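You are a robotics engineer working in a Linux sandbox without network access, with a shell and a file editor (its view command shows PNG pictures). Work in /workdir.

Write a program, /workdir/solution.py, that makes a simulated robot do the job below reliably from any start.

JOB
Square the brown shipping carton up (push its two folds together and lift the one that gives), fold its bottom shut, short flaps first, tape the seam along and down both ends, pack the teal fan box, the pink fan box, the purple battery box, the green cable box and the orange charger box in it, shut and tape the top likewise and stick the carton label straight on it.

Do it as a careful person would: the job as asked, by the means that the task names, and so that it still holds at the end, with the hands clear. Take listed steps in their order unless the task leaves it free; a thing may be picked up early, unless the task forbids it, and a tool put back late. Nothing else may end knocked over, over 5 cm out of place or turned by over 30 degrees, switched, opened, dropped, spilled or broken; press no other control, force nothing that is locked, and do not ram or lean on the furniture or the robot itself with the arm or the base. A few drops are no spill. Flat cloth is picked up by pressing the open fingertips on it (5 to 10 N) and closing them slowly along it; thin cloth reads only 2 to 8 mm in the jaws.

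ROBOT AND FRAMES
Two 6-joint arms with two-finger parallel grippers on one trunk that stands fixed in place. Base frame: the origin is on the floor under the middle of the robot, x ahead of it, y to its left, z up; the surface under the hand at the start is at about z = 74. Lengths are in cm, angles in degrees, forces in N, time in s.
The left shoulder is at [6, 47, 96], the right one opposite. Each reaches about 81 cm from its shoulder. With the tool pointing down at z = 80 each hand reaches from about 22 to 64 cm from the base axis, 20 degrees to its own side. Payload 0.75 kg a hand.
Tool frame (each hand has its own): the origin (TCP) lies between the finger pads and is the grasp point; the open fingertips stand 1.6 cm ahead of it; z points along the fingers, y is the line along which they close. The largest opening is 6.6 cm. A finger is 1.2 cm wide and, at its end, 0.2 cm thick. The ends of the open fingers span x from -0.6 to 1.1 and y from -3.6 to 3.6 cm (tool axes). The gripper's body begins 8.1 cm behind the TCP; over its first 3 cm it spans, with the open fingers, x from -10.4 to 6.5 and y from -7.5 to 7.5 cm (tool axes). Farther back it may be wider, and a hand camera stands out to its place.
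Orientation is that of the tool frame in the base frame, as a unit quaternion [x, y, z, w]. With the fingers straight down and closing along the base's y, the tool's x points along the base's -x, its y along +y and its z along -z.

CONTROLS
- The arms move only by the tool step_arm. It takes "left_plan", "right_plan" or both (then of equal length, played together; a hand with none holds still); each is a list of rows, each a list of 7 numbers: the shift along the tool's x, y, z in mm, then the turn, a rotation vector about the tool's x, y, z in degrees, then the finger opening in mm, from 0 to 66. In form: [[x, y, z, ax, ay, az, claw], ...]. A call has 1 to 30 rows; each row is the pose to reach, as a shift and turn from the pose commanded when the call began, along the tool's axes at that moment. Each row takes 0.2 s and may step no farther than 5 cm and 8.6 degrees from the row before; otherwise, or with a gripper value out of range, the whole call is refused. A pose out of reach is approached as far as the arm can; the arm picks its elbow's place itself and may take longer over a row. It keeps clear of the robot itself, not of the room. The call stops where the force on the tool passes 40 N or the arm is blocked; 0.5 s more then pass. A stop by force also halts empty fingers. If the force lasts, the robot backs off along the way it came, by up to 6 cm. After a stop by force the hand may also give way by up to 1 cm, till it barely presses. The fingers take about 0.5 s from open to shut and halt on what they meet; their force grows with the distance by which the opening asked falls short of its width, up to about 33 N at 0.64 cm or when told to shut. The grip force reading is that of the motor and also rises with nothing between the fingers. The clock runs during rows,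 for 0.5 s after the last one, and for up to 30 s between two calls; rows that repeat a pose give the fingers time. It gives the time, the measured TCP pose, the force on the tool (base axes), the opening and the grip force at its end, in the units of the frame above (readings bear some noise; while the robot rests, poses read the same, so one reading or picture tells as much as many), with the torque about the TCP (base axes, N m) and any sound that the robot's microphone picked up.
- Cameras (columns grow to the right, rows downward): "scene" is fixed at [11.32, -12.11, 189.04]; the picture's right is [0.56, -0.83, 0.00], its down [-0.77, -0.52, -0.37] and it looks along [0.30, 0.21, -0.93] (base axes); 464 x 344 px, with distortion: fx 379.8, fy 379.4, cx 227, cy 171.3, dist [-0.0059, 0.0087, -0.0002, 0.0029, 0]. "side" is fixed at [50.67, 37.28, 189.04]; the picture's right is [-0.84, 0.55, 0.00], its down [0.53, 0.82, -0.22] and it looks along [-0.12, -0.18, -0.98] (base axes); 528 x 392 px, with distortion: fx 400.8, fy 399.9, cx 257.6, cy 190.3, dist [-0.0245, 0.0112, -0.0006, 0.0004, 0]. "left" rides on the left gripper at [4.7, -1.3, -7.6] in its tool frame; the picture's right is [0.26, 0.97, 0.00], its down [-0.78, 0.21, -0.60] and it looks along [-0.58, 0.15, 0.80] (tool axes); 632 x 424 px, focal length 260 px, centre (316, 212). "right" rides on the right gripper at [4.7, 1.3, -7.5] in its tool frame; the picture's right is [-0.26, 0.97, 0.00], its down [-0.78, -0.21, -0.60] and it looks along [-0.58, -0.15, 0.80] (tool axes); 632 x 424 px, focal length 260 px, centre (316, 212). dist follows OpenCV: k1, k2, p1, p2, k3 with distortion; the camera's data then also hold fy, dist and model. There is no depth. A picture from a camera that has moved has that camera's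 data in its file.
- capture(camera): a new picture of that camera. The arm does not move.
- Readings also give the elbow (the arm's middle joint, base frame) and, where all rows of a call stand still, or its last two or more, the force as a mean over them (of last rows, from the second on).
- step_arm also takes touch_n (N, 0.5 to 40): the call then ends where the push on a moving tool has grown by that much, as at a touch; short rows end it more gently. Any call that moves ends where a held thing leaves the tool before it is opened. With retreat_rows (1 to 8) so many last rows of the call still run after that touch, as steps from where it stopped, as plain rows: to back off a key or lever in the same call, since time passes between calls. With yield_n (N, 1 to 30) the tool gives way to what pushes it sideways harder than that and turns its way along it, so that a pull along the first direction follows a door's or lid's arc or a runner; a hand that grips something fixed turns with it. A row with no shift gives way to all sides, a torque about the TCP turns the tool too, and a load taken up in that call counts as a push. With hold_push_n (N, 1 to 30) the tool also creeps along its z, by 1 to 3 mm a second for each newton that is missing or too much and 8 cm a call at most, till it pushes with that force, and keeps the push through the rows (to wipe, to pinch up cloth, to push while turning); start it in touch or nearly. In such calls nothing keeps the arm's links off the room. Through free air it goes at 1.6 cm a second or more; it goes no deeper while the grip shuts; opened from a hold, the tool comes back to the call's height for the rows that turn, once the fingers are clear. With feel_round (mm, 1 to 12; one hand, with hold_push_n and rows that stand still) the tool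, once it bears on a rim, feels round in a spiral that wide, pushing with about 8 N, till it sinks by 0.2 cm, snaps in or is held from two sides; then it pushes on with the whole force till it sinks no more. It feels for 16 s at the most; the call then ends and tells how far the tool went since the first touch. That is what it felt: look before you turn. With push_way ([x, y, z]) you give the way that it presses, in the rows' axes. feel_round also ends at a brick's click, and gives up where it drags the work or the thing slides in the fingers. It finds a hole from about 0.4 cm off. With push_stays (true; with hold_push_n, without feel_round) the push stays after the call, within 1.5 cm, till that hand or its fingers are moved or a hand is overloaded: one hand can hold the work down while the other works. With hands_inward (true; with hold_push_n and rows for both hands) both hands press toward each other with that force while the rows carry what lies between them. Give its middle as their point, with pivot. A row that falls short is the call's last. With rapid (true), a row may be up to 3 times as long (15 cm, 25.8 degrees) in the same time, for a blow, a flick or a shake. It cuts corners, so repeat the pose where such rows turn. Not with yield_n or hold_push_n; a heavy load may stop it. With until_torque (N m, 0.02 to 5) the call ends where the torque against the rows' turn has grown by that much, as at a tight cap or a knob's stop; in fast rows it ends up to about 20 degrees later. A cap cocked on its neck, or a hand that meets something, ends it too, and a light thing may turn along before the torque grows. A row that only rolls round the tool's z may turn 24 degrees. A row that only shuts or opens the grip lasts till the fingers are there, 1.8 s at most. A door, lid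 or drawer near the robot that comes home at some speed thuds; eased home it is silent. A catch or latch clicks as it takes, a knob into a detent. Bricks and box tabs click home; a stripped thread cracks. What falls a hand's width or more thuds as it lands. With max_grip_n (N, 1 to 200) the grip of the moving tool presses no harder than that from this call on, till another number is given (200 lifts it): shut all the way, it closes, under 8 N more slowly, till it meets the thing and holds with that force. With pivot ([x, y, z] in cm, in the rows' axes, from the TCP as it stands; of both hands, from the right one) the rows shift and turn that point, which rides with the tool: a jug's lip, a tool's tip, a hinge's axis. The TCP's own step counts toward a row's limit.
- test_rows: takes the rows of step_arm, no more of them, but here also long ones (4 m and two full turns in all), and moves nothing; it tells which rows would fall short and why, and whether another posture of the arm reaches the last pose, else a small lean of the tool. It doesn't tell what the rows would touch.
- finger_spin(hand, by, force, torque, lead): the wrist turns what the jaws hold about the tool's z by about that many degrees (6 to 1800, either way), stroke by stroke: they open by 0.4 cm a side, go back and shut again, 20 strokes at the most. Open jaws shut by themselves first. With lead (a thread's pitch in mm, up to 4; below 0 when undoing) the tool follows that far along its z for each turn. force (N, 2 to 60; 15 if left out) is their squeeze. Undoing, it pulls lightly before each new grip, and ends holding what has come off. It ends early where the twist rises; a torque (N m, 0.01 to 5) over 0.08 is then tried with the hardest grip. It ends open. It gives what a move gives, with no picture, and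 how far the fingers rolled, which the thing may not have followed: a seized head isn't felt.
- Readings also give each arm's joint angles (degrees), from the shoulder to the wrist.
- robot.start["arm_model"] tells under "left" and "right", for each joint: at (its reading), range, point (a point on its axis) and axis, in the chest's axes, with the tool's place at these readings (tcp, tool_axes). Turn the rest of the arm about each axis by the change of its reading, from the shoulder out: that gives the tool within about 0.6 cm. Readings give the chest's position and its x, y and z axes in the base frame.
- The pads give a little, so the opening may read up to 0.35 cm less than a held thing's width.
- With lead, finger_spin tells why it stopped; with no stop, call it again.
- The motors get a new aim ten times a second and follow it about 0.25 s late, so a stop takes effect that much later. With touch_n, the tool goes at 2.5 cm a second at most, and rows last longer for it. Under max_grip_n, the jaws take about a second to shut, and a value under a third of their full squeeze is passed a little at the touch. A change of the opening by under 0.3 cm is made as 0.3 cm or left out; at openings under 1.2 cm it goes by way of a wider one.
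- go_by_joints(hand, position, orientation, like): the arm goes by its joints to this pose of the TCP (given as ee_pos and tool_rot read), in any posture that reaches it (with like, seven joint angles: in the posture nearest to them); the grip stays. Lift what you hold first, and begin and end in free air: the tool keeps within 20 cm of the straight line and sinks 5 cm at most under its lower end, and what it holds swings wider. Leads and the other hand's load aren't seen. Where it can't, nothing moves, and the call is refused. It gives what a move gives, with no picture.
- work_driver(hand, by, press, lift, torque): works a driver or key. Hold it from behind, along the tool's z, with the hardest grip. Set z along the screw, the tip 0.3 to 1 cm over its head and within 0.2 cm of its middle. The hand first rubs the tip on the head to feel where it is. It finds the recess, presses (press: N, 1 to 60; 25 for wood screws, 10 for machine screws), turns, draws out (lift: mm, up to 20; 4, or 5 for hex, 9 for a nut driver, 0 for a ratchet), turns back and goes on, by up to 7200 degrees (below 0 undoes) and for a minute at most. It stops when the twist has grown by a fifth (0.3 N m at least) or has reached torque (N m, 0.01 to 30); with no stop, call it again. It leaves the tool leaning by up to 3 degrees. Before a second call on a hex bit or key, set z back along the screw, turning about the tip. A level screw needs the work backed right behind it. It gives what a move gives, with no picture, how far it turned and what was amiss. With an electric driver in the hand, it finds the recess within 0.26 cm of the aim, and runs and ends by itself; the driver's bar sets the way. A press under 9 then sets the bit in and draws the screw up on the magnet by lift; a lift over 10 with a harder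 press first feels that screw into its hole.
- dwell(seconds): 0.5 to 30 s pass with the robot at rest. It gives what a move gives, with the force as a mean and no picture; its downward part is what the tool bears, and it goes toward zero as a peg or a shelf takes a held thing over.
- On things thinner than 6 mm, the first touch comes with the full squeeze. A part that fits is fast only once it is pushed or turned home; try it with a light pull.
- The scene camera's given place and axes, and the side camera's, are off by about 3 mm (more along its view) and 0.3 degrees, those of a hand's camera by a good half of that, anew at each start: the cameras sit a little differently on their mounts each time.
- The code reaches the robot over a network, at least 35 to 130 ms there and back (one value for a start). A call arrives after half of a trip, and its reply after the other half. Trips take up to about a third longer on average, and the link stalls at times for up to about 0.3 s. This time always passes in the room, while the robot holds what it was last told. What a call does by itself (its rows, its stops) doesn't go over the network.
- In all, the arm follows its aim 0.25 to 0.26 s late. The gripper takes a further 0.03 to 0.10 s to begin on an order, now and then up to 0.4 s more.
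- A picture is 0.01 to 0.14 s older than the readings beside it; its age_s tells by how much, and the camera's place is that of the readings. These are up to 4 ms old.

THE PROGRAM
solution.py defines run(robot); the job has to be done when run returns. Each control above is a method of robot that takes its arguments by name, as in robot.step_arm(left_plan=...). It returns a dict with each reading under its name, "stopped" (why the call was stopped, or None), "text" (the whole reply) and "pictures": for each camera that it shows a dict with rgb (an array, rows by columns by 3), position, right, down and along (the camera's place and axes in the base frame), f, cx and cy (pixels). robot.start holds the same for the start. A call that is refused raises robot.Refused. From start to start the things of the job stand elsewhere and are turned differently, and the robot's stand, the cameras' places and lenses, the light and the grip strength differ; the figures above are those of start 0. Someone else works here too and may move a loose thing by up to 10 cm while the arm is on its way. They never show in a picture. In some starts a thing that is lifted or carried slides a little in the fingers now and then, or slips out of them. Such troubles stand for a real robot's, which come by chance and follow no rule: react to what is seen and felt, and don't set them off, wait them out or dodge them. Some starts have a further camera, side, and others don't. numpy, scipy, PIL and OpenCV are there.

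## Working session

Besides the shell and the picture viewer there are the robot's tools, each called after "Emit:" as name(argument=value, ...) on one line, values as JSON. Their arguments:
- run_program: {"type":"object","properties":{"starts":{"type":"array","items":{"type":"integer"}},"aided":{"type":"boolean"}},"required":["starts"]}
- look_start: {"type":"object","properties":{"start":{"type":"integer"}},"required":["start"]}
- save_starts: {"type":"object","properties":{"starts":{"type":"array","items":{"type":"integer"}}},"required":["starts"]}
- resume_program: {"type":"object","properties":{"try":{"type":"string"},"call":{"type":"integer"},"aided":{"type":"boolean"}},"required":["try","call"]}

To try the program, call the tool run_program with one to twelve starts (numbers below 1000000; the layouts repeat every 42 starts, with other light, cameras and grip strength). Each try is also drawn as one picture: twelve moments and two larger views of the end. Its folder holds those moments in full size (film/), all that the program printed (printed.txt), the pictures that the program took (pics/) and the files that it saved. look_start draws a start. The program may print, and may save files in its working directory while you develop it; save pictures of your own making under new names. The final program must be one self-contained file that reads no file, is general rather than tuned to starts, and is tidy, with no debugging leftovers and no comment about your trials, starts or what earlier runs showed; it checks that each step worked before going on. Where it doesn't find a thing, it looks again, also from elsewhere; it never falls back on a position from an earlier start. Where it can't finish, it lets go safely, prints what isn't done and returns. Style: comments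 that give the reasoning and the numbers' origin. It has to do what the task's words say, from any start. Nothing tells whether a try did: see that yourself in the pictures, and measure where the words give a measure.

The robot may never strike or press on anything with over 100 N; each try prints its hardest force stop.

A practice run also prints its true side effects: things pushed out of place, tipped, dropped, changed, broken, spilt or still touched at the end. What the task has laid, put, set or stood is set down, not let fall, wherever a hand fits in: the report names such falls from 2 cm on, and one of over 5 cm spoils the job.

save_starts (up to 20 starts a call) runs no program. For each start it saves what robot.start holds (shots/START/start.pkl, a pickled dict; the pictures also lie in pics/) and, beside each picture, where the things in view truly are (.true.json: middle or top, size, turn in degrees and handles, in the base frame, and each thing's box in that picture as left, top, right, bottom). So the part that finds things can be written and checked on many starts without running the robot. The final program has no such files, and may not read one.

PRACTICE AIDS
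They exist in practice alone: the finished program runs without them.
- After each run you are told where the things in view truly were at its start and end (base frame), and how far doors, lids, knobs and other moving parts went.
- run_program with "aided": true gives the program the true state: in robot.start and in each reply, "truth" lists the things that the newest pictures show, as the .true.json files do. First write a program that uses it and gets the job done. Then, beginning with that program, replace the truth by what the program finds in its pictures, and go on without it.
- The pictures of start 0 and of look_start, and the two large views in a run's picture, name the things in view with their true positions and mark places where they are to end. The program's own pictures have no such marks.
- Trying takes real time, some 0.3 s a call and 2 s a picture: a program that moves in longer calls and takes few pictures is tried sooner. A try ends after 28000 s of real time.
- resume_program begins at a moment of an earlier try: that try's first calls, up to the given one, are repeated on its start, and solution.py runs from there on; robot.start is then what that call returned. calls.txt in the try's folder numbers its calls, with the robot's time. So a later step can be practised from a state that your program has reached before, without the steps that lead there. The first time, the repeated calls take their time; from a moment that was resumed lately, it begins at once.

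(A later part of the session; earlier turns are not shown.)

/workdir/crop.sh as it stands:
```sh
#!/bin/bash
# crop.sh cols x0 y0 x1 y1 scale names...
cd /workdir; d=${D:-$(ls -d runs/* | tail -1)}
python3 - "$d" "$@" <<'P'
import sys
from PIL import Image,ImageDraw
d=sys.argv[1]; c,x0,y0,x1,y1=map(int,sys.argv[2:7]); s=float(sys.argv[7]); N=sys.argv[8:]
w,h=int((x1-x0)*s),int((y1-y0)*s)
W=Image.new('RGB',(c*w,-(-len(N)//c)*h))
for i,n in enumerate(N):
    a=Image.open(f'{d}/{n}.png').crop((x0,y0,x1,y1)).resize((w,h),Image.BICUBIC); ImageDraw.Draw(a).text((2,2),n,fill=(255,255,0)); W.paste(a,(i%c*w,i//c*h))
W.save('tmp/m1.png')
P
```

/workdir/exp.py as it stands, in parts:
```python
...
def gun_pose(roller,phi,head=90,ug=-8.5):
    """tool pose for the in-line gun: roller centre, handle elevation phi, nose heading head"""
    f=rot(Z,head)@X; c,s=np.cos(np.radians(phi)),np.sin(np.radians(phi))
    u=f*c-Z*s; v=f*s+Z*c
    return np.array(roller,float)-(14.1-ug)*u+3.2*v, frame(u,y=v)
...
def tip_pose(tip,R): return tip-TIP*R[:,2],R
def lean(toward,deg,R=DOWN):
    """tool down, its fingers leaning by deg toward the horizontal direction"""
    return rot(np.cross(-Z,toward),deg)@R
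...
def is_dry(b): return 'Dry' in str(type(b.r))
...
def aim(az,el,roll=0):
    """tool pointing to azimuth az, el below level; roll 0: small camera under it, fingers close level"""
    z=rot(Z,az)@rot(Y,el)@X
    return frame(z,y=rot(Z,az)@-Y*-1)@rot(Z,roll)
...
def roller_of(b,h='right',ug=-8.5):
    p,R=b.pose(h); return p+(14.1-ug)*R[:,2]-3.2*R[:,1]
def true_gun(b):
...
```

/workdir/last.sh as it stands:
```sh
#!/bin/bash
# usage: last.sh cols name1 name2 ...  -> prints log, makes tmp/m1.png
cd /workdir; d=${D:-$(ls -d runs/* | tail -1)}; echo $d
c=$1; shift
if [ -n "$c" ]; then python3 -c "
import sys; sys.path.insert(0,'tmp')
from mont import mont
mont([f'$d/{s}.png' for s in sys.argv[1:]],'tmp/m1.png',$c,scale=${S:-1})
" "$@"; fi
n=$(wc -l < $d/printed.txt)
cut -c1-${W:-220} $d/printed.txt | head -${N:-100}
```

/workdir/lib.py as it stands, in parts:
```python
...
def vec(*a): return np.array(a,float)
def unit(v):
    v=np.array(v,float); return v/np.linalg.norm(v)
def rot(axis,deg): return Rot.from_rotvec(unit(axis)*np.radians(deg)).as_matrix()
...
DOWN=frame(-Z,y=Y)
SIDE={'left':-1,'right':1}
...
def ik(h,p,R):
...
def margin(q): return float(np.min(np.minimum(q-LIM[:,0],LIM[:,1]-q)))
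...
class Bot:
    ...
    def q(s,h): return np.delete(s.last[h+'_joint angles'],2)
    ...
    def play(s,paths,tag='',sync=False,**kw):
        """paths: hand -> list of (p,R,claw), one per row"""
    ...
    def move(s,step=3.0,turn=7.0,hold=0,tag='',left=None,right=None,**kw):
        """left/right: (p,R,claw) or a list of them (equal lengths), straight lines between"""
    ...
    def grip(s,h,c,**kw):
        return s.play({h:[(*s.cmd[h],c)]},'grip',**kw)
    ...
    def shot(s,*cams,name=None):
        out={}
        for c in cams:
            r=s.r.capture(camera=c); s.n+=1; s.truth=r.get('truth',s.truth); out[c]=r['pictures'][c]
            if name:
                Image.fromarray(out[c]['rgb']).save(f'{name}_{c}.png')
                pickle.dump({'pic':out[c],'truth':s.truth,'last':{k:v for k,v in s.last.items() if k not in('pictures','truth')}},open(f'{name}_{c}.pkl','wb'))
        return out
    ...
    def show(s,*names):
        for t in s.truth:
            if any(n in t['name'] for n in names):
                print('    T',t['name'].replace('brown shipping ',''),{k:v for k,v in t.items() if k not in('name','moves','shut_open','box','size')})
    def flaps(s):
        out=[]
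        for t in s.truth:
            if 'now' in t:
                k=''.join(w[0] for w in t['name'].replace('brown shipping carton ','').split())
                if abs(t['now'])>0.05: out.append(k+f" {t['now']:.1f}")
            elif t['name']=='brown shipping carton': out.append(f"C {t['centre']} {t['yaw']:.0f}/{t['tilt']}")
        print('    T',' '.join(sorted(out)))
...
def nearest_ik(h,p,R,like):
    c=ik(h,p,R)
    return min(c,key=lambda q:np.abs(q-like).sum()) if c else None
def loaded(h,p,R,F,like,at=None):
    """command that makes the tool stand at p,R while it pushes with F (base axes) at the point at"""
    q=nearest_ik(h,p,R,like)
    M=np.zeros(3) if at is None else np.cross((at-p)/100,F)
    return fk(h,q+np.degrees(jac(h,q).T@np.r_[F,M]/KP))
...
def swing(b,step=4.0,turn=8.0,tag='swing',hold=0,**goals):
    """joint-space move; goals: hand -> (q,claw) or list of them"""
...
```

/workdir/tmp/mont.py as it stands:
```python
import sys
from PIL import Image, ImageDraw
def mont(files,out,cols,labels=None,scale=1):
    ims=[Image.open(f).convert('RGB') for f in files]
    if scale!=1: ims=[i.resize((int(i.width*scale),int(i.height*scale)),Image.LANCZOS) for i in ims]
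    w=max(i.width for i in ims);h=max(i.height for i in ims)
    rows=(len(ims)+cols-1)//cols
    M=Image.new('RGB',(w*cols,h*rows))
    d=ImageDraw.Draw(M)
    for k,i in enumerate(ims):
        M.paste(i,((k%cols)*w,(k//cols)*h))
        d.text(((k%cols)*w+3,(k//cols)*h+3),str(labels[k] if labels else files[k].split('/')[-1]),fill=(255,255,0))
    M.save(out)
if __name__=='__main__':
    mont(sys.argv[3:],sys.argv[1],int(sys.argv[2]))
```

Emit:
resume_program(try="050_start13", call=150, aided=true)

```text
start 13: the program ran to its end; ended at 251 s after 39 calls; force stops 0; side effects: set gun is still touched; picture: runs/052_start13/film.png
truly, at the start (base frame, cm): brown shipping carton middle [31.7, 21.4, 74.2], turned -85.0 degrees; teal fan box middle [54.3, 35.9, 77.3], turned 176.0 degrees; brown shipping carton inside top [27.3, 21.0, 83.3], turned -85.0 degrees; pink fan box middle [52.5, 50.7, 77.3], turned -108.0 degrees; purple battery box middle [24.6, 47.3, 75.2], turned 79.0 degrees; green cable box middle [35.6, 38.8, 75.2], turned -166.0 degrees; orange charger box middle [32.9, 48.0, 75.7], turned -128.0 degrees; carton label middle [59.6, -34.6, 81.5], turned -96.0 degrees; brown shipping carton back wall middle [33.1, 3.4, 75.2], turned to 178.0 degrees (shut 90.0, open 0.0); brown shipping carton back bottom flap middle [23.5, 2.7, 75.2], turned to 0.0 degrees (shut 90.0, open 0.0); brown shipping carton right wall middle [33.4, -0.1, 74.5], turned to 2.0 degrees (shut 90.0, open 0.0); brown shipping carton right bottom flap middle [24.2, -0.8, 74.5], turned to -0.0 degrees (shut 90.0, open 0.0); brown shipping carton back top flap middle [42.7, 4.2, 75.2], turned to 0.0 degrees (shut 90.0, open 0.0); brown shipping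 carton right top flap middle [42.6, 0.7, 74.5], turned to -0.0 degrees (shut 90.0, open 0.0); brown shipping carton front bottom flap middle [22.1, 20.6, 74.2], turned to 0.0 degrees (shut 90.0, open 0.0); brown shipping carton left wall middle [31.4, 24.9, 74.9], turned to 2.0 degrees (shut 90.0, open 0.0)
truly, at the end (base frame, cm): brown shipping carton middle [22.4, -19.3, 88.1], turned -88.0 degrees; teal fan box middle [54.7, 35.8, 77.3], turned 177.0 degrees; brown shipping carton inside top [31.6, -19.0, 92.6], turned -88.0 degrees; pink fan box middle [52.5, 50.7, 77.3], turned -108.0 degrees; purple battery box middle [24.6, 47.3, 75.2], turned 79.0 degrees; green cable box middle [35.6, 38.8, 75.2], turned -166.0 degrees; orange charger box middle [32.9, 48.0, 75.7], turned -128.0 degrees; carton label middle [59.6, -34.6, 81.5], turned -96.0 degrees; red tape gun middle [33.5, -36.2, 105.1], turned 90.0 degrees; brown shipping carton left wall middle [31.2, -6.4, 88.1], turned to 89.3 degrees (shut 90.0, open 0.0); brown shipping carton left bottom flap middle [31.3, -10.9, 92.8], turned to 90.0 degrees (shut 90.0, open 0.0); brown shipping carton left top flap middle [31.2, -6.4, 78.9], turned to -0.0 degrees (shut 90.0, open 0.0); brown shipping carton right bottom flap middle [31.9, -27.2, 92.8], turned to 90.0 degrees (shut 90.0, open 0.0); brown shipping carton right wall middle [32.0, -31.7, 88.1], turned to 89.3 degrees (shut 90.0, open 0.0); brown shipping carton front bottom flap middle [27.0, -19.1, 93.2], turned to 90.2 degrees (shut 90.0, open 0.0); brown shipping carton back bottom flap middle [36.2, -19.0, 93.2], turned to 90.3 degrees (shut 90.0, open 0.0)
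truly, parts that move: brown shipping carton back wall turns from 90 (shut) to 0 (open) degrees: 178 at the start, 90.7 to 178 on the way, 90.7 at the end; brown shipping carton back bottom flap turns from 90 (shut) to 0 (open) degrees: 0 at the start, 0 to 90.3 on the way, 90.3 at the end; brown shipping carton right wall turns from 90 (shut) to 0 (open) degrees: 2 at the start, 2 to 89.3 on the way, 89.3 at the end; brown shipping carton right bottom flap turns from 90 (shut) to 0 (open) degrees: -0 at the start, -0 to 90 on the way, 90 at the end; brown shipping carton back top flap turns from 90 (shut) to 0 (open) degrees: 0 at the start, 0 to 3.7 on the way, 0.7 at the end; brown shipping carton right top flap turns from 90 (shut) to 0 (open) degrees: -0 at the start, -0 to -0 on the way, -0 at the end; brown shipping carton front bottom flap turns from 90 (shut) to 0 (open) degrees: 0 at the start, 0 to 90.2 on the way, 90.2 at the end; brown shipping carton left wall turns from 90 (shut) to 0 (open) degrees: 2 at the start, 2 to 89.3 on the way, 89.3 at the end
#1  R p[30.3 -45.9 120.9] e[-0.7 -0.8 -0.5] r[1 -0 -1] F[-3 2 -8] op 2.3/33
#2  L p[31.5 13.5 88.7] e[-0.0 -0.0 0.8] r[-1 -1 -0] F[-2 2 2] op 6.6/0
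#3  L p[31.9 -4.7 88.9] e[0.3 0.2 1.0] r[-1 -1 0] F[-3 4 1] op 6.6/0
#4  L p[25.6 -0.9 101.4] e[-0.1 0.3 0.8] r[-1 -1 0] F[-1 5 -2] op 6.6/0
[ 31.52 -18.12  93.3 ] 3.0
#6  L p[23.4 -12.1 95.6] e[0.6 -0.2 3.6] r[-1 -3 -1] F[-3 2 20] op 6.6/1
#7  R p[30.6 -2.9 112.0] e[-0.4 -0.1 0.4] r[1 -1 0] F[-4 -6 -8] op 2.2/33
   true [ 0.55 13.65 -5.01] 85 102.0 read [ 0.19 14.61 -4.12]
#10  R p[30.4 -3.0 112.0] e[-0.6 0.2 0.5] r[3 -1 0] F[-1 -1 -6] op 2.2/33
   true [ 0.32 13.56 -5.12] 84 100.0 read [ 0.06 13.86 -4.1 ]
#13  R p[30.3 -3.6 110.5] e[-0.8 0.9 -0.9] r[1 0 1] F[6 15 1] op 2.2/33
   true [ 0.19 13.58 -6.6 ] 83 106.0 read [-0.41 12.29 -5.46]
#16  R p[30.4 -4.5 112.3] e[-0.8 0.8 -1.3] r[1 0 1] F[2 6 -6] op 2.2/33
   true [ 0.06 13.39 -4.89] 81 104.0 read [-0.42 12.04 -3.8 ]
#19  R p[30.9 -7.6 115.2] e[-0.4 0.3 -1.0] r[1 0 0] F[6 11 2] op 2.2/33
   true [-0.1  13.39 -1.74] 74 98.0 read [-0.13 11.78 -0.93]
#22  R p[31.2 -11.2 117.0] e[-0.2 -0.2 -0.7] r[1 -0 0] F[5 7 1] op 2.2/33
   true [-0.17 12.65  0.77] 67 97.0 read [ 0.12 11.16  1.31]
#25  R p[30.9 -18.0 114.0] e[-1.0 0.9 0.7] r[4 -1 2] F[3 8 6] op 2.3/32
    {'heard': 'rip'}
   true [-0.83 12.53  0.56] 50 94.0 read [-0.55  9.54 -0.12]
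#28  R p[32.9 -47.9 108.2] e[-0.5 0.3 -1.1] r[4 -1 0] F[-4 3 2] op 2.3/33
    {'heard': 'rip, rip, rip, rip'}
   true [  0.95 -10.56   1.26] 29 91.0 read [  0.11 -13.97  -1.53]
#31  R p[33.6 -46.6 101.0] e[0.2 0.6 0.2] r[6 -1 -1] F[-0 -2 14] op 3.4/34
    {'heard': 'rip'}
   true [ 2.48 -5.74  1.25] 10 90.0 read [  1.46 -10.36  -5.95]
#34  R p[33.2 -46.2 106.7] e[-0.2 1.5 -0.4] r[7 -2 -0] F[-2 3 12] op 5.4/33
    {'heard': 'snap'}
   true [ 1.68 -7.62  1.2 ] 26 90.0 read [  1.12 -18.89  -7.43]
#37  L p[30.1 8.4 96.0] e[0.0 -0.3 1.2] r[-1 -1 -0] F[1 -1 2] op 6.6/0
```

```bash
cd /workdir; ./crop.sh 4 150 0 480 200 1.05 c_right e_right g_right h_right i_right j_right k_right l_right; cp tmp/m1.png tmp/m2.png; N=0 ./last.sh 2 m_left m_side;  python3 - <<'P'
from PIL import Image
a=Image.open('tmp/m2.png');b=Image.open('tmp/m1.png')
W=Image.new('RGB',(max(a.width,b.width),a.height+b.height));W.paste(a,(0,0));W.paste(b,(0,a.height));W.save('tmp/m1.png')
P
```

```text
runs/052_start13
```

View /workdir/tmp/m1.png

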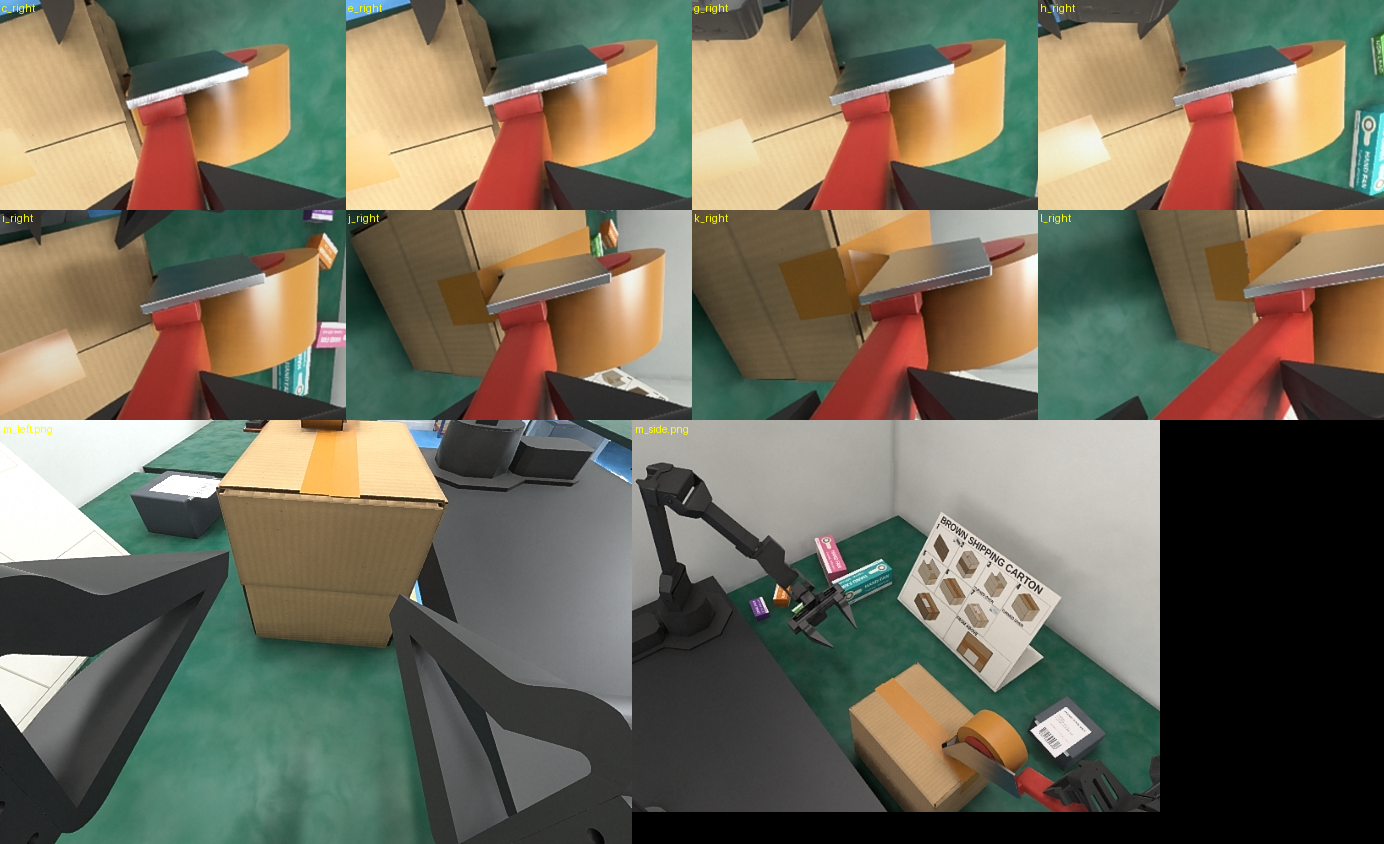

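```bash
cd /workdir; cat > solution.py <<'E'
import sys
sys.path.insert(0,'/workdir')
from exp import *
def run(robot):
    b=Bot(robot); b.quiet=False
    def peek(n,cams=('scene',)):
        b.shot(*cams,name=n); t=true_gun(b)
        if t: print('   true',t[0],round(t[1],1),t[2],'read',roller_of(b))
    G=lambda y,z,phi:(*gun_pose(vec(31.5,y,z),phi),0)
    b.move(right=[G(-9.5,99,20),G(-9.5,98,-3)],turn=5)
    for i,phi in enumerate((-3,2,7,12,18)):
        b.quiet=True
        b.move(right=G(-9.5,97,phi),turn=5); b.quiet=False
        b.move(right=[G(-9.5,90.5,phi),G(-11.5,90.5,phi)],step=1); peek(f'a{i}')
        if 'heard' in b.last: break
E
python3 dry.py 048_start13 2>&1 | cut -c1-200 | tail
```

```text
dry ok 16 calls 19 s; last call of runs/048_start13 124 179.0 s capture
```

Emit:
resume_program(try="048_start13", call=124, aided=true)

```text
start 13: the program ran to its end; ended at 200 s after 16 calls; force stops 0; side effects: set carton back bottom is still touched; set carton front bottom is still touched; set gun is still touched; picture: runs/053_start13/film.png
truly, at the start (base frame, cm): brown shipping carton middle [31.7, 21.4, 74.2], turned -85.0 degrees; teal fan box middle [54.3, 35.9, 77.3], turned 176.0 degrees; brown shipping carton inside top [27.3, 21.0, 83.3], turned -85.0 degrees; pink fan box middle [52.5, 50.7, 77.3], turned -108.0 degrees; purple battery box middle [24.6, 47.3, 75.2], turned 79.0 degrees; green cable box middle [35.6, 38.8, 75.2], turned -166.0 degrees; orange charger box middle [32.9, 48.0, 75.7], turned -128.0 degrees; carton label middle [59.6, -34.6, 81.5], turned -96.0 degrees; brown shipping carton back wall middle [33.1, 3.4, 75.2], turned to 178.0 degrees (shut 90.0, open 0.0); brown shipping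 carton back bottom flap middle [23.5, 2.7, 75.2], turned to 0.0 degrees (shut 90.0, open 0.0); brown shipping carton right wall middle [33.4, -0.1, 74.5], turned to 2.0 degrees (shut 90.0, open 0.0); brown shipping carton right bottom flap middle [24.2, -0.8, 74.5], turned to -0.0 degrees (shut 90.0, open 0.0); brown shipping carton back top flap middle [42.7, 4.2, 75.2], turned to 0.0 degrees (shut 90.0, open 0.0); brown shipping carton right top flap middle [42.6, 0.7, 74.5], turned to -0.0 degrees (shut 90.0, open 0.0); brown shipping carton front bottom flap middle [22.1, 20.6, 74.2], turned to 0.0 degrees (shut 90.0, open 0.0); brown shipping carton left wall middle [31.4, 24.9, 74.9], turned to 2.0 degrees (shut 90.0, open 0.0)
truly, at the end (base frame, cm): brown shipping carton middle [22.2, -1.5, 88.1], turned -91.0 degrees; teal fan box middle [54.7, 35.8, 77.3], turned 177.0 degrees; brown shipping carton inside top [31.4, -1.6, 92.6], turned -91.0 degrees; pink fan box middle [52.5, 50.7, 77.3], turned -108.0 degrees; purple battery box middle [24.6, 47.3, 75.2], turned 79.0 degrees; green cable box middle [35.6, 38.8, 75.2], turned -166.0 degrees; orange charger box middle [32.9, 48.0, 75.7], turned -128.0 degrees; carton label middle [59.6, -34.6, 81.5], turned -96.0 degrees; brown shipping carton left bottom flap middle [31.4, 6.5, 92.8], turned to 90.0 degrees (shut 90.0, open 0.0); brown shipping carton back bottom flap middle [36.0, -1.8, 93.2], turned to 90.3 degrees (shut 90.0, open 0.0); brown shipping carton front bottom flap middle [26.8, -1.5, 93.2], turned to 90.2 degrees (shut 90.0, open 0.0); brown shipping carton back wall middle [40.6, -1.9, 88.1], turned to 90.7 degrees (shut 90.0, open 0.0); red tape gun middle [32.9, -22.3, 102.1], turned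 87.0 degrees; brown shipping carton right bottom flap middle [31.3, -9.8, 92.8], turned to 90.0 degrees (shut 90.0, open 0.0); brown shipping carton back top flap middle [40.5, -1.9, 78.5], turned to 0.4 degrees (shut 90.0, open 0.0); brown shipping carton right wall middle [31.2, -14.3, 88.1], turned to 89.3 degrees (shut 90.0, open 0.0)
truly, parts that move: brown shipping carton back wall turns from 90 (shut) to 0 (open) degrees: 178 at the start, 90.7 to 178 on the way, 90.7 at the end; brown shipping carton back bottom flap turns from 90 (shut) to 0 (open) degrees: 0 at the start, 0 to 90.3 on the way, 90.3 at the end; brown shipping carton right wall turns from 90 (shut) to 0 (open) degrees: 2 at the start, 2 to 89.3 on the way, 89.3 at the end; brown shipping carton right bottom flap turns from 90 (shut) to 0 (open) degrees: -0 at the start, -0 to 90 on the way, 90 at the end; brown shipping carton back top flap turns from 90 (shut) to 0 (open) degrees: 0 at the start, 0 to 0.7 on the way, 0.4 at the end; brown shipping carton right top flap turns from 90 (shut) to 0 (open) degrees: -0 at the start, -0 to -0 on the way, -0 at the end; brown shipping carton front bottom flap turns from 90 (shut) to 0 (open) degrees: 0 at the start, 0 to 90.2 on the way, 90.2 at the end; brown shipping carton left wall turns from 90 (shut) to 0 (open) degrees: 2 at the start, 2 to 2 on the way, 2 at the end
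#1  R p[31.3 -32.2 100.4] e[-0.2 0.0 0.3] r[0 -1 1] F[0 0 -2] op 2.2/33
#3  R p[31.5 -33.7 93.1] e[0.0 0.5 0.6] r[2 -1 0] F[-3 1 2] op 2.2/33
   true [ 34.43 -10.61  94.46] -9.4 86.0 read [ 31.5  -10.92  91.84]
#6  R p[31.4 -33.8 95.1] e[-0.1 0.2 0.6] r[2 -1 -0] F[-2 2 2] op 2.2/33
   true [ 33.96 -10.58  94.49] -4.4 87.0 read [ 31.51 -11.22  91.83]
#9  R p[31.4 -33.3 97.0] e[-0.1 0.2 0.6] r[2 -1 -0] F[-3 2 3] op 2.2/33
   true [ 33.84 -10.17  94.45] 0.6 87.0 read [ 31.64 -11.07  91.87]
#12  R p[31.5 -32.7 98.9] e[-0.0 0.3 0.6] r[2 -1 -0] F[-2 2 3] op 2.2/33
   true [33.71 -9.7  94.52] 4.9 87.0 read [ 31.66 -11.    91.75]
#15  R p[31.6 -31.9 101.3] e[0.1 0.1 0.8] r[2 -1 -0] F[0 2 2] op 2.2/32
   true [33.57 -9.42 94.51] 11.0 87.0 read [ 31.88 -11.05  91.99]
```

```bash
cd /workdir; cat > solution.py <<'E'
import sys
sys.path.insert(0,'/workdir')
from exp import *
def run(robot):
    b=Bot(robot); b.quiet=False
    def peek(n,cams=('scene',)):
        b.shot(*cams,name=n); t=true_gun(b)
        if t: print('   true',t[0],round(t[1],1),t[2],'read',roller_of(b))
    G=lambda y,z,phi:(*gun_pose(vec(30,y,z),phi),0)
    b.move(right=[G(-8.5,99,20),G(-8.5,98,3)],turn=5)
    for i,phi in enumerate((3,10,18,26,34)):
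        b.quiet=True
        b.move(right=G(-8.5,97,phi),turn=5); b.quiet=False
        k=phi/12
        b.move(right=[G(-8.5-k,88+k/2,phi),G(-12-k,88+k/2,phi)],step=1); hd='heard' in b.last; peek(f'a{i}')
        if hd: break
E
python3 dry.py 048_start13 2>&1 | cut -c1-200 | tail
```

```text
dry ok 16 calls 24 s; last call of runs/048_start13 124 179.0 s capture
```

Emit:
resume_program(try="048_start13", call=124, aided=true)

```text
start 13: the program ran to its end; ended at 190 s after 7 calls; force stops 0; side effects: set carton back bottom is still touched; set carton front bottom is still touched; set gun is still touched; picture: runs/054_start13/film.png
truly, at the start (base frame, cm): brown shipping carton middle [31.7, 21.4, 74.2], turned -85.0 degrees; teal fan box middle [54.3, 35.9, 77.3], turned 176.0 degrees; brown shipping carton inside top [27.3, 21.0, 83.3], turned -85.0 degrees; pink fan box middle [52.5, 50.7, 77.3], turned -108.0 degrees; purple battery box middle [24.6, 47.3, 75.2], turned 79.0 degrees; green cable box middle [35.6, 38.8, 75.2], turned -166.0 degrees; orange charger box middle [32.9, 48.0, 75.7], turned -128.0 degrees; carton label middle [59.6, -34.6, 81.5], turned -96.0 degrees; brown shipping carton back wall middle [33.1, 3.4, 75.2], turned to 178.0 degrees (shut 90.0, open 0.0); brown shipping carton back bottom flap middle [23.5, 2.7, 75.2], turned to 0.0 degrees (shut 90.0, open 0.0); brown shipping carton right wall middle [33.4, -0.1, 74.5], turned to 2.0 degrees (shut 90.0, open 0.0); brown shipping carton right bottom flap middle [24.2, -0.8, 74.5], turned to -0.0 degrees (shut 90.0, open 0.0); brown shipping carton back top flap middle [42.7, 4.2, 75.2], turned to 0.0 degrees (shut 90.0, open 0.0); brown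 shipping carton right top flap middle [42.6, 0.7, 74.5], turned to -0.0 degrees (shut 90.0, open 0.0); brown shipping carton front bottom flap middle [22.1, 20.6, 74.2], turned to 0.0 degrees (shut 90.0, open 0.0); brown shipping carton left wall middle [31.4, 24.9, 74.9], turned to 2.0 degrees (shut 90.0, open 0.0)
truly, at the end (base frame, cm): brown shipping carton middle [22.2, -1.5, 88.1], turned -91.0 degrees; teal fan box middle [54.7, 35.8, 77.3], turned 177.0 degrees; brown shipping carton inside top [31.4, -1.6, 92.6], turned -91.0 degrees; pink fan box middle [52.5, 50.7, 77.3], turned -108.0 degrees; purple battery box middle [24.6, 47.3, 75.2], turned 79.0 degrees; green cable box middle [35.6, 38.8, 75.2], turned -166.0 degrees; orange charger box middle [32.9, 48.0, 75.7], turned -128.0 degrees; carton label middle [59.6, -34.6, 81.5], turned -96.0 degrees; brown shipping carton left bottom flap middle [31.4, 6.5, 92.8], turned to 90.0 degrees (shut 90.0, open 0.0); brown shipping carton back bottom flap middle [36.0, -1.8, 93.2], turned to 90.3 degrees (shut 90.0, open 0.0); brown shipping carton front bottom flap middle [26.8, -1.5, 93.2], turned to 90.2 degrees (shut 90.0, open 0.0); brown shipping carton back wall middle [40.6, -1.9, 88.1], turned to 90.7 degrees (shut 90.0, open 0.0); red tape gun middle [31.7, -24.9, 99.1], turned 87.0 degrees; brown shipping carton right bottom flap middle [31.3, -9.8, 92.8], turned to 90.0 degrees (shut 90.0, open 0.0); brown shipping carton back top flap middle [40.5, -1.9, 78.5], turned to 0.5 degrees (shut 90.0, open 0.0); brown shipping carton right wall middle [31.3, -14.3, 88.1], turned to 89.3 degrees (shut 90.0, open 0.0)
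truly, parts that move: brown shipping carton back wall turns from 90 (shut) to 0 (open) degrees: 178 at the start, 90.7 to 178 on the way, 90.7 at the end; brown shipping carton back bottom flap turns from 90 (shut) to 0 (open) degrees: 0 at the start, 0 to 90.3 on the way, 90.3 at the end; brown shipping carton right wall turns from 90 (shut) to 0 (open) degrees: 2 at the start, 2 to 89.3 on the way, 89.3 at the end; brown shipping carton right bottom flap turns from 90 (shut) to 0 (open) degrees: -0 at the start, -0 to 90 on the way, 90 at the end; brown shipping carton back top flap turns from 90 (shut) to 0 (open) degrees: 0 at the start, 0 to 0.7 on the way, 0.5 at the end; brown shipping carton right top flap turns from 90 (shut) to 0 (open) degrees: -0 at the start, -0 to -0 on the way, -0 at the end; brown shipping carton front bottom flap turns from 90 (shut) to 0 (open) degrees: 0 at the start, 0 to 90.3 on the way, 90.2 at the end; brown shipping carton left wall turns from 90 (shut) to 0 (open) degrees: 2 at the start, 2 to 2 on the way, 2 at the end
#1  R p[29.7 -31.0 102.6] e[-0.3 -0.1 0.2] r[0 -1 1] F[0 0 -2] op 2.2/33
#3  R p[30.1 -34.2 93.4] e[0.1 0.5 0.9] r[3 -1 -0] F[-2 2 8] op 2.3/33
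   true [ 33.02 -10.85  94.46] -8.6 86.0 read [ 30.2  -11.59  90.16]
#6  R p[30.0 -34.2 96.3] e[-0.0 0.3 0.9] r[2 -1 -0] F[-2 3 4] op 2.3/33
    {'heard': 'rip, rip'}
   true [ 32.44 -10.72  94.39] -1.2 87.0 read [ 30.21 -12.25  90.21]
```

```bash
cd /workdir; cat >> exp.py <<'E'
def put_gun(b,g):
    G=rot(Z,g['yaw']); c=np.array(g['centre']); c[2]=0
    R=G@DOWN; p=c+G@vec(-8.5,-1.8,76.9); L=23.5
    arc=lambda a:p+G@vec(L-L*np.cos(np.radians(a)),0,L*np.sin(np.radians(a)))
    b.move(right=[(vec(33,-30,112),DOWN),(arc(50)+Z*9,R),(arc(50)+Z*2,G@rot(Y,-40)@DOWN)],turn=6)
    b.play({'right':[(arc(50),G@rot(Y,-t)@DOWN,0) for t in np.linspace(40,0,9)]+[(arc(a),R,0) for a in np.linspace(50,0,11)[1:]]+[(p-Z*0.6,R,0)]*2})
    b.grip('right',56)
    b.move(right=(p+Z*12,R))
def wall_pose(h,c,yaw,n,t,z,out=0,el=62,claw=0):
    """shut fingers on the wall whose normal (carton axes) is n; t along the wall"""
    N=rot(Z,yaw)@n; half=abs(n[0])*9.35+abs(n[1])*12.9
    tip=vec(c[0],c[1],z)+N*(half+out)+np.cross(Z,N)*t
    return tip,N
def turn90(b,c,yaw,n,t,z,to,by=90):
    """n: normal of the left hand's wall"""
    def pose(h,cc,yw,out,up=0,f=0):
        tip,N=wall_pose(h,cc,yw,-SIDE[h]*n,t,z+up,out)
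        R=aim(np.degrees(np.arctan2(-N[1],-N[0])),62)
        # keep the hand's roll near its natural one
        R=lean(-N,28,rot(Z,90*SIDE[h])@DOWN)
        p,R=tip_pose(tip,R)
        if f: p,R=loaded(h,p,R,unit(vec(cc[0],cc[1],z)-tip)*f,b.q(h),tip)
        return p,R,0
    b.move(**{h:[pose(h,c,yaw,3,12),pose(h,c,yaw,2.5)] for h in SIDE},step=2.5)
    b.move(**{h:[pose(h,c,yaw,0,0,5)]+[pose(h,c+(to-c)*a/by,yaw+a,0,0,5) for a in np.linspace(0,by,13)[1:]] for h in SIDE},step=1.3)
    b.move(**{h:[pose(h,to,yaw+by,2.5),pose(h,to,yaw+by,3,12)] for h in SIDE},step=2.5)
def flip(b,c,yaw,to,peek):
    def pose(h,cc,yw,z,th,out=0,f=0):
        C=rot(Z,yw); N=-SIDE[h]*C@Y
        R=C@rot(Y,-th)@aim(90*SIDE[h],35*np.cos(np.radians(th)))
        tip=vec(cc[0],cc[1],z)+N*(12.9+out); p=tip-1.7*R[:,2]
        if f: p,R=loaded(h,p,R,-N*f,like[h],tip); like[h]=nearest_ik(h,p,R,like[h])
        return p,R,66
    b.move(**{h:[pose(h,c,yaw,98,0,4),pose(h,c,yaw,86.3,0,3)] for h in SIDE},step=2.5)
    like={h:b.q(h) for h in SIDE}
    b.move(**{h:pose(h,c,yaw,86.3,0,-0.5,10) for h in SIDE},step=0.8,hold=1); peek('f0')
    b.move(**{h:pose(h,c,yaw,92,0,-0.5,10) for h in SIDE},step=1.2); peek('f1')
    for a0 in (0,60,120):
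        b.move(**{h:[pose(h,c+(to-c)*a/180,yaw*(1-a/180),92,a,-0.5,10) for a in np.linspace(a0,a0+60,11)[1:]] for h in SIDE},step=2,turn=7); peek(f'f{a0+60}')
    b.move(**{h:pose(h,to,0,80,180,-0.5,10) for h in SIDE},step=1.2,hold=1); peek('f2')
    b.move(**{h:pose(h,to,0,80.5,180,3) for h in SIDE},step=1.2)
    b.move(**{h:pose(h,to,0,98,180,8) for h in SIDE}); peek('f3')
def carton(b):
    b.shot('side'); T={t['name'].replace('brown shipping carton','').strip():t for t in b.truth}
    t=T.get('inside'); return vec(*t['centre'][:2],0),t['yaw']+90
E
cat > solution.py <<'E'
import sys
sys.path.insert(0,'/workdir')
from exp import *
def run(robot):
    b=Bot(robot); b.quiet=False
    def peek(n,cams=('scene','side')):
        b.shot(*cams,name=n); b.flaps()
    p,R=b.pose('left'); b.move(left=(p+vec(0,8,8),R),right=[gun_pose(vec(31,-30,92),65)])
    put_gun(b,{'yaw':11,'centre':[39.1,-28.4,76.9]}); peek('g'); b.show('gun')
    c,yaw=(vec(32,-0.7,0),-2)
    to=vec(35,5,0)
    turn90(b,c,yaw,X,8,89.5,to); peek('t1')
    c,yaw=(to,88) if is_dry(b) else carton(b); print(c,yaw)
    turn90(b,c,yaw,-Y,6,89.5,to,180-yaw); peek('t2')
    c,yaw=(to,180) if is_dry(b) else carton(b); print(c,yaw)
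    yaw=(yaw+90)%180-90
    flip(b,c,yaw,vec(32,6,0),peek)
E
python3 dry.py 050_start13 2>&1 | cut -c1-200 | tail
```

```text
  File "/workdir/lib.py", line 215, in loaded
    return fk(h,q+np.degrees(jac(h,q).T@np.r_[F,M]/KP))
                             ~~~^^^^^
  File "/workdir/lib.py", line 189, in jac
    s=SIDE[h]; e,w,p,Rt=fk(h,q,True)
                        ~~^^^^^^^^^^
  File "/workdir/lib.py", line 26, in fk
    R=rot(Z,s*q[0]); e=shoulder(h)+R@rot(Y,q[1]+UPOFF)@Z*UP
              ~^^^
TypeError: 'NoneType' object is not subscriptable
```

```bash
cd /workdir; cat >> exp.py <<'E'
def turn(b,c,yaw,corner,z,to,by,f=6):
    """corner: azimuth of the left hand's corner in the carton's axes"""
    K=vec(9.33,12.88,0)*np.sign(rot(Z,corner)@X); bis=unit(np.sign(K))
    like={h:b.q(h) for h in SIDE}
    def pose(h,cc,yw,out,up=0,f=0):
        C=rot(Z,yw); N=-SIDE[h]*C@bis
        tip=vec(cc[0],cc[1],z+up)-SIDE[h]*C@K+N*(out-3.3)
        R=aim(np.degrees(np.arctan2(-N[1],-N[0])),68)
        p=tip-1.7*R[:,2]
        if f: p,R=loaded(h,p,R,unit(vec(cc[0],cc[1],z)-tip)*f,like[h],tip)
        return p,R,66
    b.move(**{h:[pose(h,c,yaw,2.5,9),pose(h,c,yaw,2.5)] for h in SIDE},step=2.5)
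    b.move(**{h:[pose(h,c,yaw,0,0,f)]+[pose(h,c+(to-c)*a/by,yaw+a,0,0,f) for a in np.linspace(0,by,13)[1:]] for h in SIDE},step=1.3)
    b.move(**{h:[pose(h,to,yaw+by,2.5),pose(h,to,yaw+by,2.5,9)] for h in SIDE},step=2.5)
E
sed -i 's/to=vec(35,5,0)/to=vec(34,5,0)/; s/turn90(b,c,yaw,X,8,89.5,to)/turn(b,c,yaw,54,90,to,80-yaw)/; s/(to,88) if/(to,80) if/; s/turn90(b,c,yaw,-Y,6,89.5,to,180-yaw)/turn(b,c,yaw,-54,90,to,180-yaw)/' solution.py; python3 dry.py 050_start13 2>&1 | cut -c1-200 | tail
```

```text
call 13 left ['12:reach', '13:reach'] 2 [49.29 12.5  93.91]
call 25 left ['4:lim[  26.    0.  141.  110.   47. -176.]', '5:jump[ 26.   2. 143. 116.  50. 172.]'] 2 [32.79 18.6  93.97]
call 25 right ['4:lim[  45.   11.  130.  126.   35. -179.]', '5:jump[ 45.  12. 131. 134.  39. 168.]'] 2 [31.83 -7.9  92.35]
dry ok 40 calls 56 s; last call of runs/050_start13 150 199.9 s capture
```

```bash
cd /workdir; cat > tmp/fl.py <<'E'
import sys; sys.path.insert(0,'/workdir')
from lib import *
from exp import aim
for h in SIDE:
  for yc in (0,6):
    for r0 in (0,180):
      for sg in (1,-1):
        for br in (0,1):
            q=None; Q=[]
            for th in np.linspace(0,180,37):
                R=rot(Y,-sg*th)@aim(90*SIDE[h],35*np.cos(np.radians(th)),r0)
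                tip=vec(32,yc-SIDE[h]*12.9,92); c=ik(h,tip-1.7*R[:,2],R)
                q=c[br] if q is None else min(c,key=lambda k:np.abs((k-q+180)%360-180).sum())
                Q.append(q)
            Q=np.array(Q); U=np.degrees(np.unwrap(np.radians(Q),axis=0))
            if np.abs(U).max()<175: print(h,yc,r0,sg,br,Q[0,3:].round(),Q[18,3:].round(),Q[-1,3:].round(),'min|q5|',np.abs(Q[:,4]).min().round(),'margin',round(min(margin(q) for q in Q)),'step',np.abs(np.diff(U,axis=0)).max().round())
E
python3 tmp/fl.py
```

```text
left 0 0 1 1 [-99. -45.  60.] [-66. -82. -72.] [ -99.  -45. -120.] min|q5| 36.0 margin 23 step 12.0
left 0 0 -1 0 [  81.   45. -120.] [114.  82. -72.] [81. 45. 60.] min|q5| 36.0 margin 34 step 12.0
left 0 180 1 0 [81. 45. 60.] [114.  82. -72.] [  81.   45. -120.] min|q5| 36.0 margin 34 step 12.0
left 0 180 -1 1 [ -99.  -45. -120.] [-66. -82. -72.] [-99. -45.  60.] min|q5| 36.0 margin 23 step 12.0
left 6 0 1 1 [-104.  -52.   56.] [-77. -86. -74.] [-104.  -52. -124.] min|q5| 44.0 margin 18 step 11.0
left 6 0 -1 0 [  76.   52. -124.] [103.  86. -74.] [76. 52. 56.] min|q5| 44.0 margin 28 step 11.0
left 6 180 1 0 [76. 52. 56.] [103.  86. -74.] [  76.   52. -124.] min|q5| 44.0 margin 28 step 11.0
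left 6 180 -1 1 [-104.  -52. -124.] [-77. -86. -74.] [-104.  -52.   56.] min|q5| 44.0 margin 18 step 11.0
right 0 0 1 1 [-99. -45.  60.] [-66. -82. -72.] [ -99.  -45. -120.] min|q5| 36.0 margin 23 step 12.0
right 0 0 -1 0 [  81.   45. -120.] [114.  82. -72.] [81. 45. 60.] min|q5| 36.0 margin 34 step 12.0
right 0 180 1 0 [81. 45. 60.] [114.  82. -72.] [  81.   45. -120.] min|q5| 36.0 margin 34 step 12.0
right 0 180 -1 1 [ -99.  -45. -120.] [-66. -82. -72.] [-99. -45.  60.] min|q5| 36.0 margin 23 step 12.0
right 6 0 1 1 [-97. -39.  65.] [-57. -76. -70.] [ -97.  -39. -115.] min|q5| 30.0 margin 28 step 13.0
right 6 0 -1 0 [  83.   39. -115.] [123.  76. -70.] [83. 39. 65.] min|q5| 30.0 margin 30 step 13.0
right 6 180 1 0 [83. 39. 65.] [123.  76. -70.] [  83.   39. -115.] min|q5| 30.0 margin 30 step 13.0
right 6 180 -1 1 [ -97.  -39. -115.] [-57. -76. -70.] [-97. -39.  65.] min|q5| 30.0 margin 28 step 13.0
```

```bash
cd /workdir; python3 - <<'P'
s=open('exp.py').read()
s=s.replace("aim(90*SIDE[h],35*np.cos(np.radians(th)))","aim(90*SIDE[h],35*np.cos(np.radians(th)),180)")
s=s.replace("    b.move(**{h:[pose(h,c,yaw,98,0,4),pose(h,c,yaw,86.3,0,3)] for h in SIDE},step=2.5)\n","    swing(b,**{h:(ik(h,*pose(h,c,yaw,101,0,6)[:2])[0],66) for h in SIDE})\n    b.move(**{h:[pose(h,c,yaw,86.3,0,3)] for h in SIDE},step=2.5)\n")
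s=s.replace("[pose(h,c,yaw,2.5,9),pose(h,c,yaw,2.5)]","[pose(h,c,yaw,1.5,6.5),pose(h,c,yaw,1.8)]").replace("[pose(h,to,yaw+by,2.5),pose(h,to,yaw+by,2.5,9)]","[pose(h,to,yaw+by,1.5),pose(h,to,yaw+by,1.2,6.5)]")
open('exp.py','w').write(s)
P
python3 dry.py 050_start13 2>&1 | cut -c1-200 | tail
```

```text
call 13 left ['12:reach'] 1 [48.72 12.08 93.91]
dry ok 41 calls 60 s; last call of runs/050_start13 150 199.9 s capture
```

Emit:
resume_program(try="050_start13", call=150, aided=true)

```text
start 13: the program crashed; ended at 224 s after 13 calls; force stops 0; side effects: none; picture: runs/055_start13/film.png
truly, at the start (base frame, cm): brown shipping carton middle [31.7, 21.4, 74.2], turned -85.0 degrees; teal fan box middle [54.3, 35.9, 77.3], turned 176.0 degrees; brown shipping carton inside top [27.3, 21.0, 83.3], turned -85.0 degrees; pink fan box middle [52.5, 50.7, 77.3], turned -108.0 degrees; purple battery box middle [24.6, 47.3, 75.2], turned 79.0 degrees; green cable box middle [35.6, 38.8, 75.2], turned -166.0 degrees; orange charger box middle [32.9, 48.0, 75.7], turned -128.0 degrees; carton label middle [59.6, -34.6, 81.5], turned -96.0 degrees; brown shipping carton back wall middle [33.1, 3.4, 75.2], turned to 178.0 degrees (shut 90.0, open 0.0); brown shipping carton back bottom flap middle [23.5, 2.7, 75.2], turned to 0.0 degrees (shut 90.0, open 0.0); brown shipping carton right wall middle [33.4, -0.1, 74.5], turned to 2.0 degrees (shut 90.0, open 0.0); brown shipping carton right bottom flap middle [24.2, -0.8, 74.5], turned to -0.0 degrees (shut 90.0, open 0.0); brown shipping carton back top flap middle [42.7, 4.2, 75.2], turned to 0.0 degrees (shut 90.0, open 0.0); brown shipping carton right top flap middle [42.6, 0.7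, 74.5], turned to -0.0 degrees (shut 90.0, open 0.0); brown shipping carton front bottom flap middle [22.1, 20.6, 74.2], turned to 0.0 degrees (shut 90.0, open 0.0); brown shipping carton left wall middle [31.4, 24.9, 74.9], turned to 2.0 degrees (shut 90.0, open 0.0)
truly, at the end (base frame, cm): brown shipping carton middle [32.7, -4.6, 88.1], turned -9.0 degrees; teal fan box middle [54.7, 35.8, 77.3], turned 177.0 degrees; brown shipping carton inside top [34.1, 4.4, 92.6], turned -9.0 degrees; pink fan box middle [52.5, 50.7, 77.3], turned -108.0 degrees; purple battery box middle [24.6, 47.3, 75.2], turned 79.0 degrees; green cable box middle [35.6, 38.8, 75.2], turned -166.0 degrees; orange charger box middle [32.9, 48.0, 75.7], turned -128.0 degrees; carton label middle [59.6, -34.6, 81.5], turned -96.0 degrees; brown shipping carton right bottom flap middle [42.5, 3.3, 92.8], turned to 90.0 degrees (shut 90.0, open 0.0); brown shipping carton left bottom flap middle [26.4, 5.5, 92.8], turned to 89.9 degrees (shut 90.0, open 0.0); brown shipping carton left wall middle [21.9, 6.3, 88.1], turned to 87.8 degrees (shut 90.0, open 0.0); brown shipping carton front bottom flap middle [33.4, -0.1, 93.2], turned to 90.2 degrees (shut 90.0, open 0.0); brown shipping carton right wall middle [47.0, 2.4, 88.1], turned to 87.8 degrees (shut 90.0, open 0.0); brown shipping carton back bottom flap middle [35.5, 8.9, 93.2], turned to 90.2 degrees (shut 90.0, open 0.0); brown shipping carton left top flap middle [21.9, 6.3, 78.9], turned to -0.0 degrees (shut 90.0, open 0.0); brown shipping carton right top flap middle [47.0, 2.4, 78.9], turned to -0.0 degrees (shut 90.0, open 0.0)
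truly, parts that move: brown shipping carton back wall turns from 90 (shut) to 0 (open) degrees: 178 at the start, 90.7 to 178 on the way, 92.2 at the end; brown shipping carton back bottom flap turns from 90 (shut) to 0 (open) degrees: 0 at the start, 0 to 90.2 on the way, 90.2 at the end; brown shipping carton right wall turns from 90 (shut) to 0 (open) degrees: 2 at the start, 2 to 89.3 on the way, 87.8 at the end; brown shipping carton right bottom flap turns from 90 (shut) to 0 (open) degrees: -0 at the start, -0 to 90 on the way, 90 at the end; brown shipping carton back top flap turns from 90 (shut) to 0 (open) degrees: 0 at the start, -0.2 to 4.5 on the way, -0.2 at the end; brown shipping carton right top flap turns from 90 (shut) to 0 (open) degrees: -0 at the start, -0 to -0 on the way, -0 at the end; brown shipping carton front bottom flap turns from 90 (shut) to 0 (open) degrees: 0 at the start, 0 to 90.2 on the way, 90.2 at the end; brown shipping carton left wall turns from 90 (shut) to 0 (open) degrees: 2 at the start, 2 to 87.8 on the way, 87.8 at the end
#1  L p[33.2 12.5 102.9] e[0.0 -0.0 0.2] r[-0 -1 -0] F[4 -3 0] op 6.6/0 R p[30.9 -37.3 113.1] e[-0.1 -0.6 -0.7] r[1 0 -1] F[1 -1 -6] op 2.3/33
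#2  R p[39.3 -30.4 96.6] e[-0.0 -0.3 -0.3] r[0 0 -0] F[4 2 -4] op 2.2/33
#3  R p[31.6 -31.1 77.3] e[0.5 0.6 1.0] r[1 -2 -0] F[-5 -1 16] op 2.2/33
#4 grip R p[31.5 -31.2 77.0] e[0.4 0.6 0.7] r[1 -1 -0] F[-2 0 2] op 5.6/0
#5  R p[30.9 -31.7 88.6] e[-0.2 0.1 -0.3] r[1 -0 0] F[1 -0 -3] op 5.6/0
    T C [22.0, -0.2, 88.1] -91/90 bbf 90.2 bw 90.7 fbf 90.2 lbf 90.0 rbf 90.0 rw 89.3
    T red tape gun {'centre': [39.3, -28.8, 76.9], 'yaw': 6.0, 'tilt': 0, 'foot_top_z': [74.0, 79.8], 'handles': [[30.2, -31.6, 76.9]]}
#8  L p[41.9 11.3 94.1] e[0.8 0.0 2.5] r[-2 -2 1] F[6 -1 16] op 6.6/0 R p[23.9 -12.2 94.5] e[1.0 0.4 2.9] r[4 -2 -1] F[-3 -12 28] op 6.5/0
#9  L p[25.4 13.8 93.5] e[0.4 -0.1 1.5] r[-2 -2 -0] F[-4 10 12] op 6.6/0 R p[44.7 -5.3 92.5] e[3.4 -3.0 0.7] r[-0 -2 -3] F[1 -12 -1] op 6.6/0
#10  L p[23.8 15.6 98.0] e[0.0 0.3 -0.1] r[0 -1 0] F[0 -1 -3] op 6.6/0 R p[44.3 -5.4 99.0] e[0.1 -0.2 0.9] r[1 -1 -0] F[-7 -5 -2] op 6.6/0
    T C [32.7, -4.6, 88.1] -9/90 bbf 90.2 bw 92.2 fbf 90.2 lbf 89.9 lw 87.8 rbf 90.0 rw 87.8
Traceback (most recent call last):
  File "solution.py", line 13, in run
    c,yaw=(to,80) if is_dry(b) else carton(b); print(c,yaw)
                                    ~~~~~~^^^
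  File "/workdir/exp.py", line 261, in carton
    t=T.get('inside'); return vec(*t['centre'][:2],0),t['yaw']+90
                                   ~^^^^^^^^^^
KeyError: 'centre'
```

```bash
cd /workdir; python3 - <<'P'
import pickle
d=pickle.load(open('runs/055_start13/t1_side.pkl','rb'))
for t in d['truth']:
    if t['name'].endswith('inside') or t['name'].endswith('carton') or t['name'].endswith('left wall'): print(t)
P
head -9 runs/055_start13/calls.txt | tail -1; sed -n 155,158p runs/055_start13/calls.txt
cat >> exp.py <<'E'
def carton(b):
    b.shot('side'); T={t['name'].replace('brown shipping carton','').strip():t for t in b.truth}
    if 'inside' not in T: b.shot('scene'); T={t['name'].replace('brown shipping carton','').strip():t for t in b.truth}
    t=T['inside']; return vec(*t['top'][:2],0),t['yaw']+90
def stroke(b,c,az,half,top,to,az2,f=7):
    """az: the azimuth of the left hand's wall"""
    like={h:b.q(h) for h in SIDE}
    def pose(h,cc,a,out,up=0,f=0):
        N=-SIDE[h]*rot(Z,a)@X
        tip=vec(cc[0],cc[1],top-3+up)+N*(half+out)
        R=aim(np.degrees(np.arctan2(-N[1],-N[0])),58)
        p=tip-1.7*R[:,2]
        if f: p,R=loaded(h,p,R,-N*f,like[h],tip)
        return p,R,66
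    b.move(**{h:[pose(h,c,90+(az-90)*0.6,2,6.5),pose(h,c,az,3,4.5),pose(h,c,az,3)] for h in SIDE},step=2.5)
    b.move(**{h:[pose(h,c,az,0,0,f)]+[pose(h,c+(to-c)*k,az+(az2-az)*k,0,0,f) for k in np.linspace(0,1,13)[1:]] for h in SIDE},step=1.3)
    b.move(**{h:[pose(h,to,az2,1.5),pose(h,to,az2,2,4),pose(h,to,90+(az2-90)*0.6,1,6.5)] for h in SIDE},step=2.5)
E
cat > solution.py <<'E'
import sys
sys.path.insert(0,'/workdir')
from exp import *
def run(robot):
    b=Bot(robot); b.quiet=False
    def peek(n,cams=('scene','side')):
        b.shot(*cams,name=n); b.flaps()
    to=vec(34,4,0)
    c,yaw=(vec(31.2,-0.4,0),-1)
    b.move(right=(vec(31,-25,102),DOWN))
    stroke(b,c,90+yaw,12.9,93.3,to,135)
    c,yaw=(to,45) if is_dry(b) else carton(b); print(c,yaw)
    stroke(b,c,yaw,9.35,93.3,to,135)
    c,yaw=(to,135) if is_dry(b) else carton(b); print(c,yaw)
    stroke(b,c,yaw%180-90,12.9,93.3,to,90)
    c,yaw=(to,180) if is_dry(b) else carton(b); print(c,yaw); b.flaps()
    yaw=(yaw+90)%180-90
    flip(b,c,yaw,vec(32,6,0),peek)
E
python3 dry.py 055_start13 5 2>&1 | cut -c1-200 | tail
```

```text
{'name': 'brown shipping carton', 'centre': [32.7, -4.6, 88.1], 'size': [25.0, 10.1, 0.4], 'yaw': -9.0, 'tilt': 90, 'foot_top_z': [83.1, 93.2]}
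{'name': 'brown shipping carton inside', 'top': [34.1, 4.4, 92.6], 'size': [23.8, 16.8], 'yaw': -9.0}
{'name': 'brown shipping carton left wall', 'centre': [21.9, 6.3, 88.1], 'moves': 'turns', 'axis': [0.0, 0.0, 1.0], 'pivot': [23.8, 15.1, 88.1], 'now': 87.8, 'shut_open': [90.0, 0.0]}
9 12.2 s capture
155 212.5 s step_arm
156 212.6 s capture
157 212.7 s capture
158 216.0 s step_arm
dry ok 34 calls 56 s; last call of runs/055_start13 163 224.1 s capture
```

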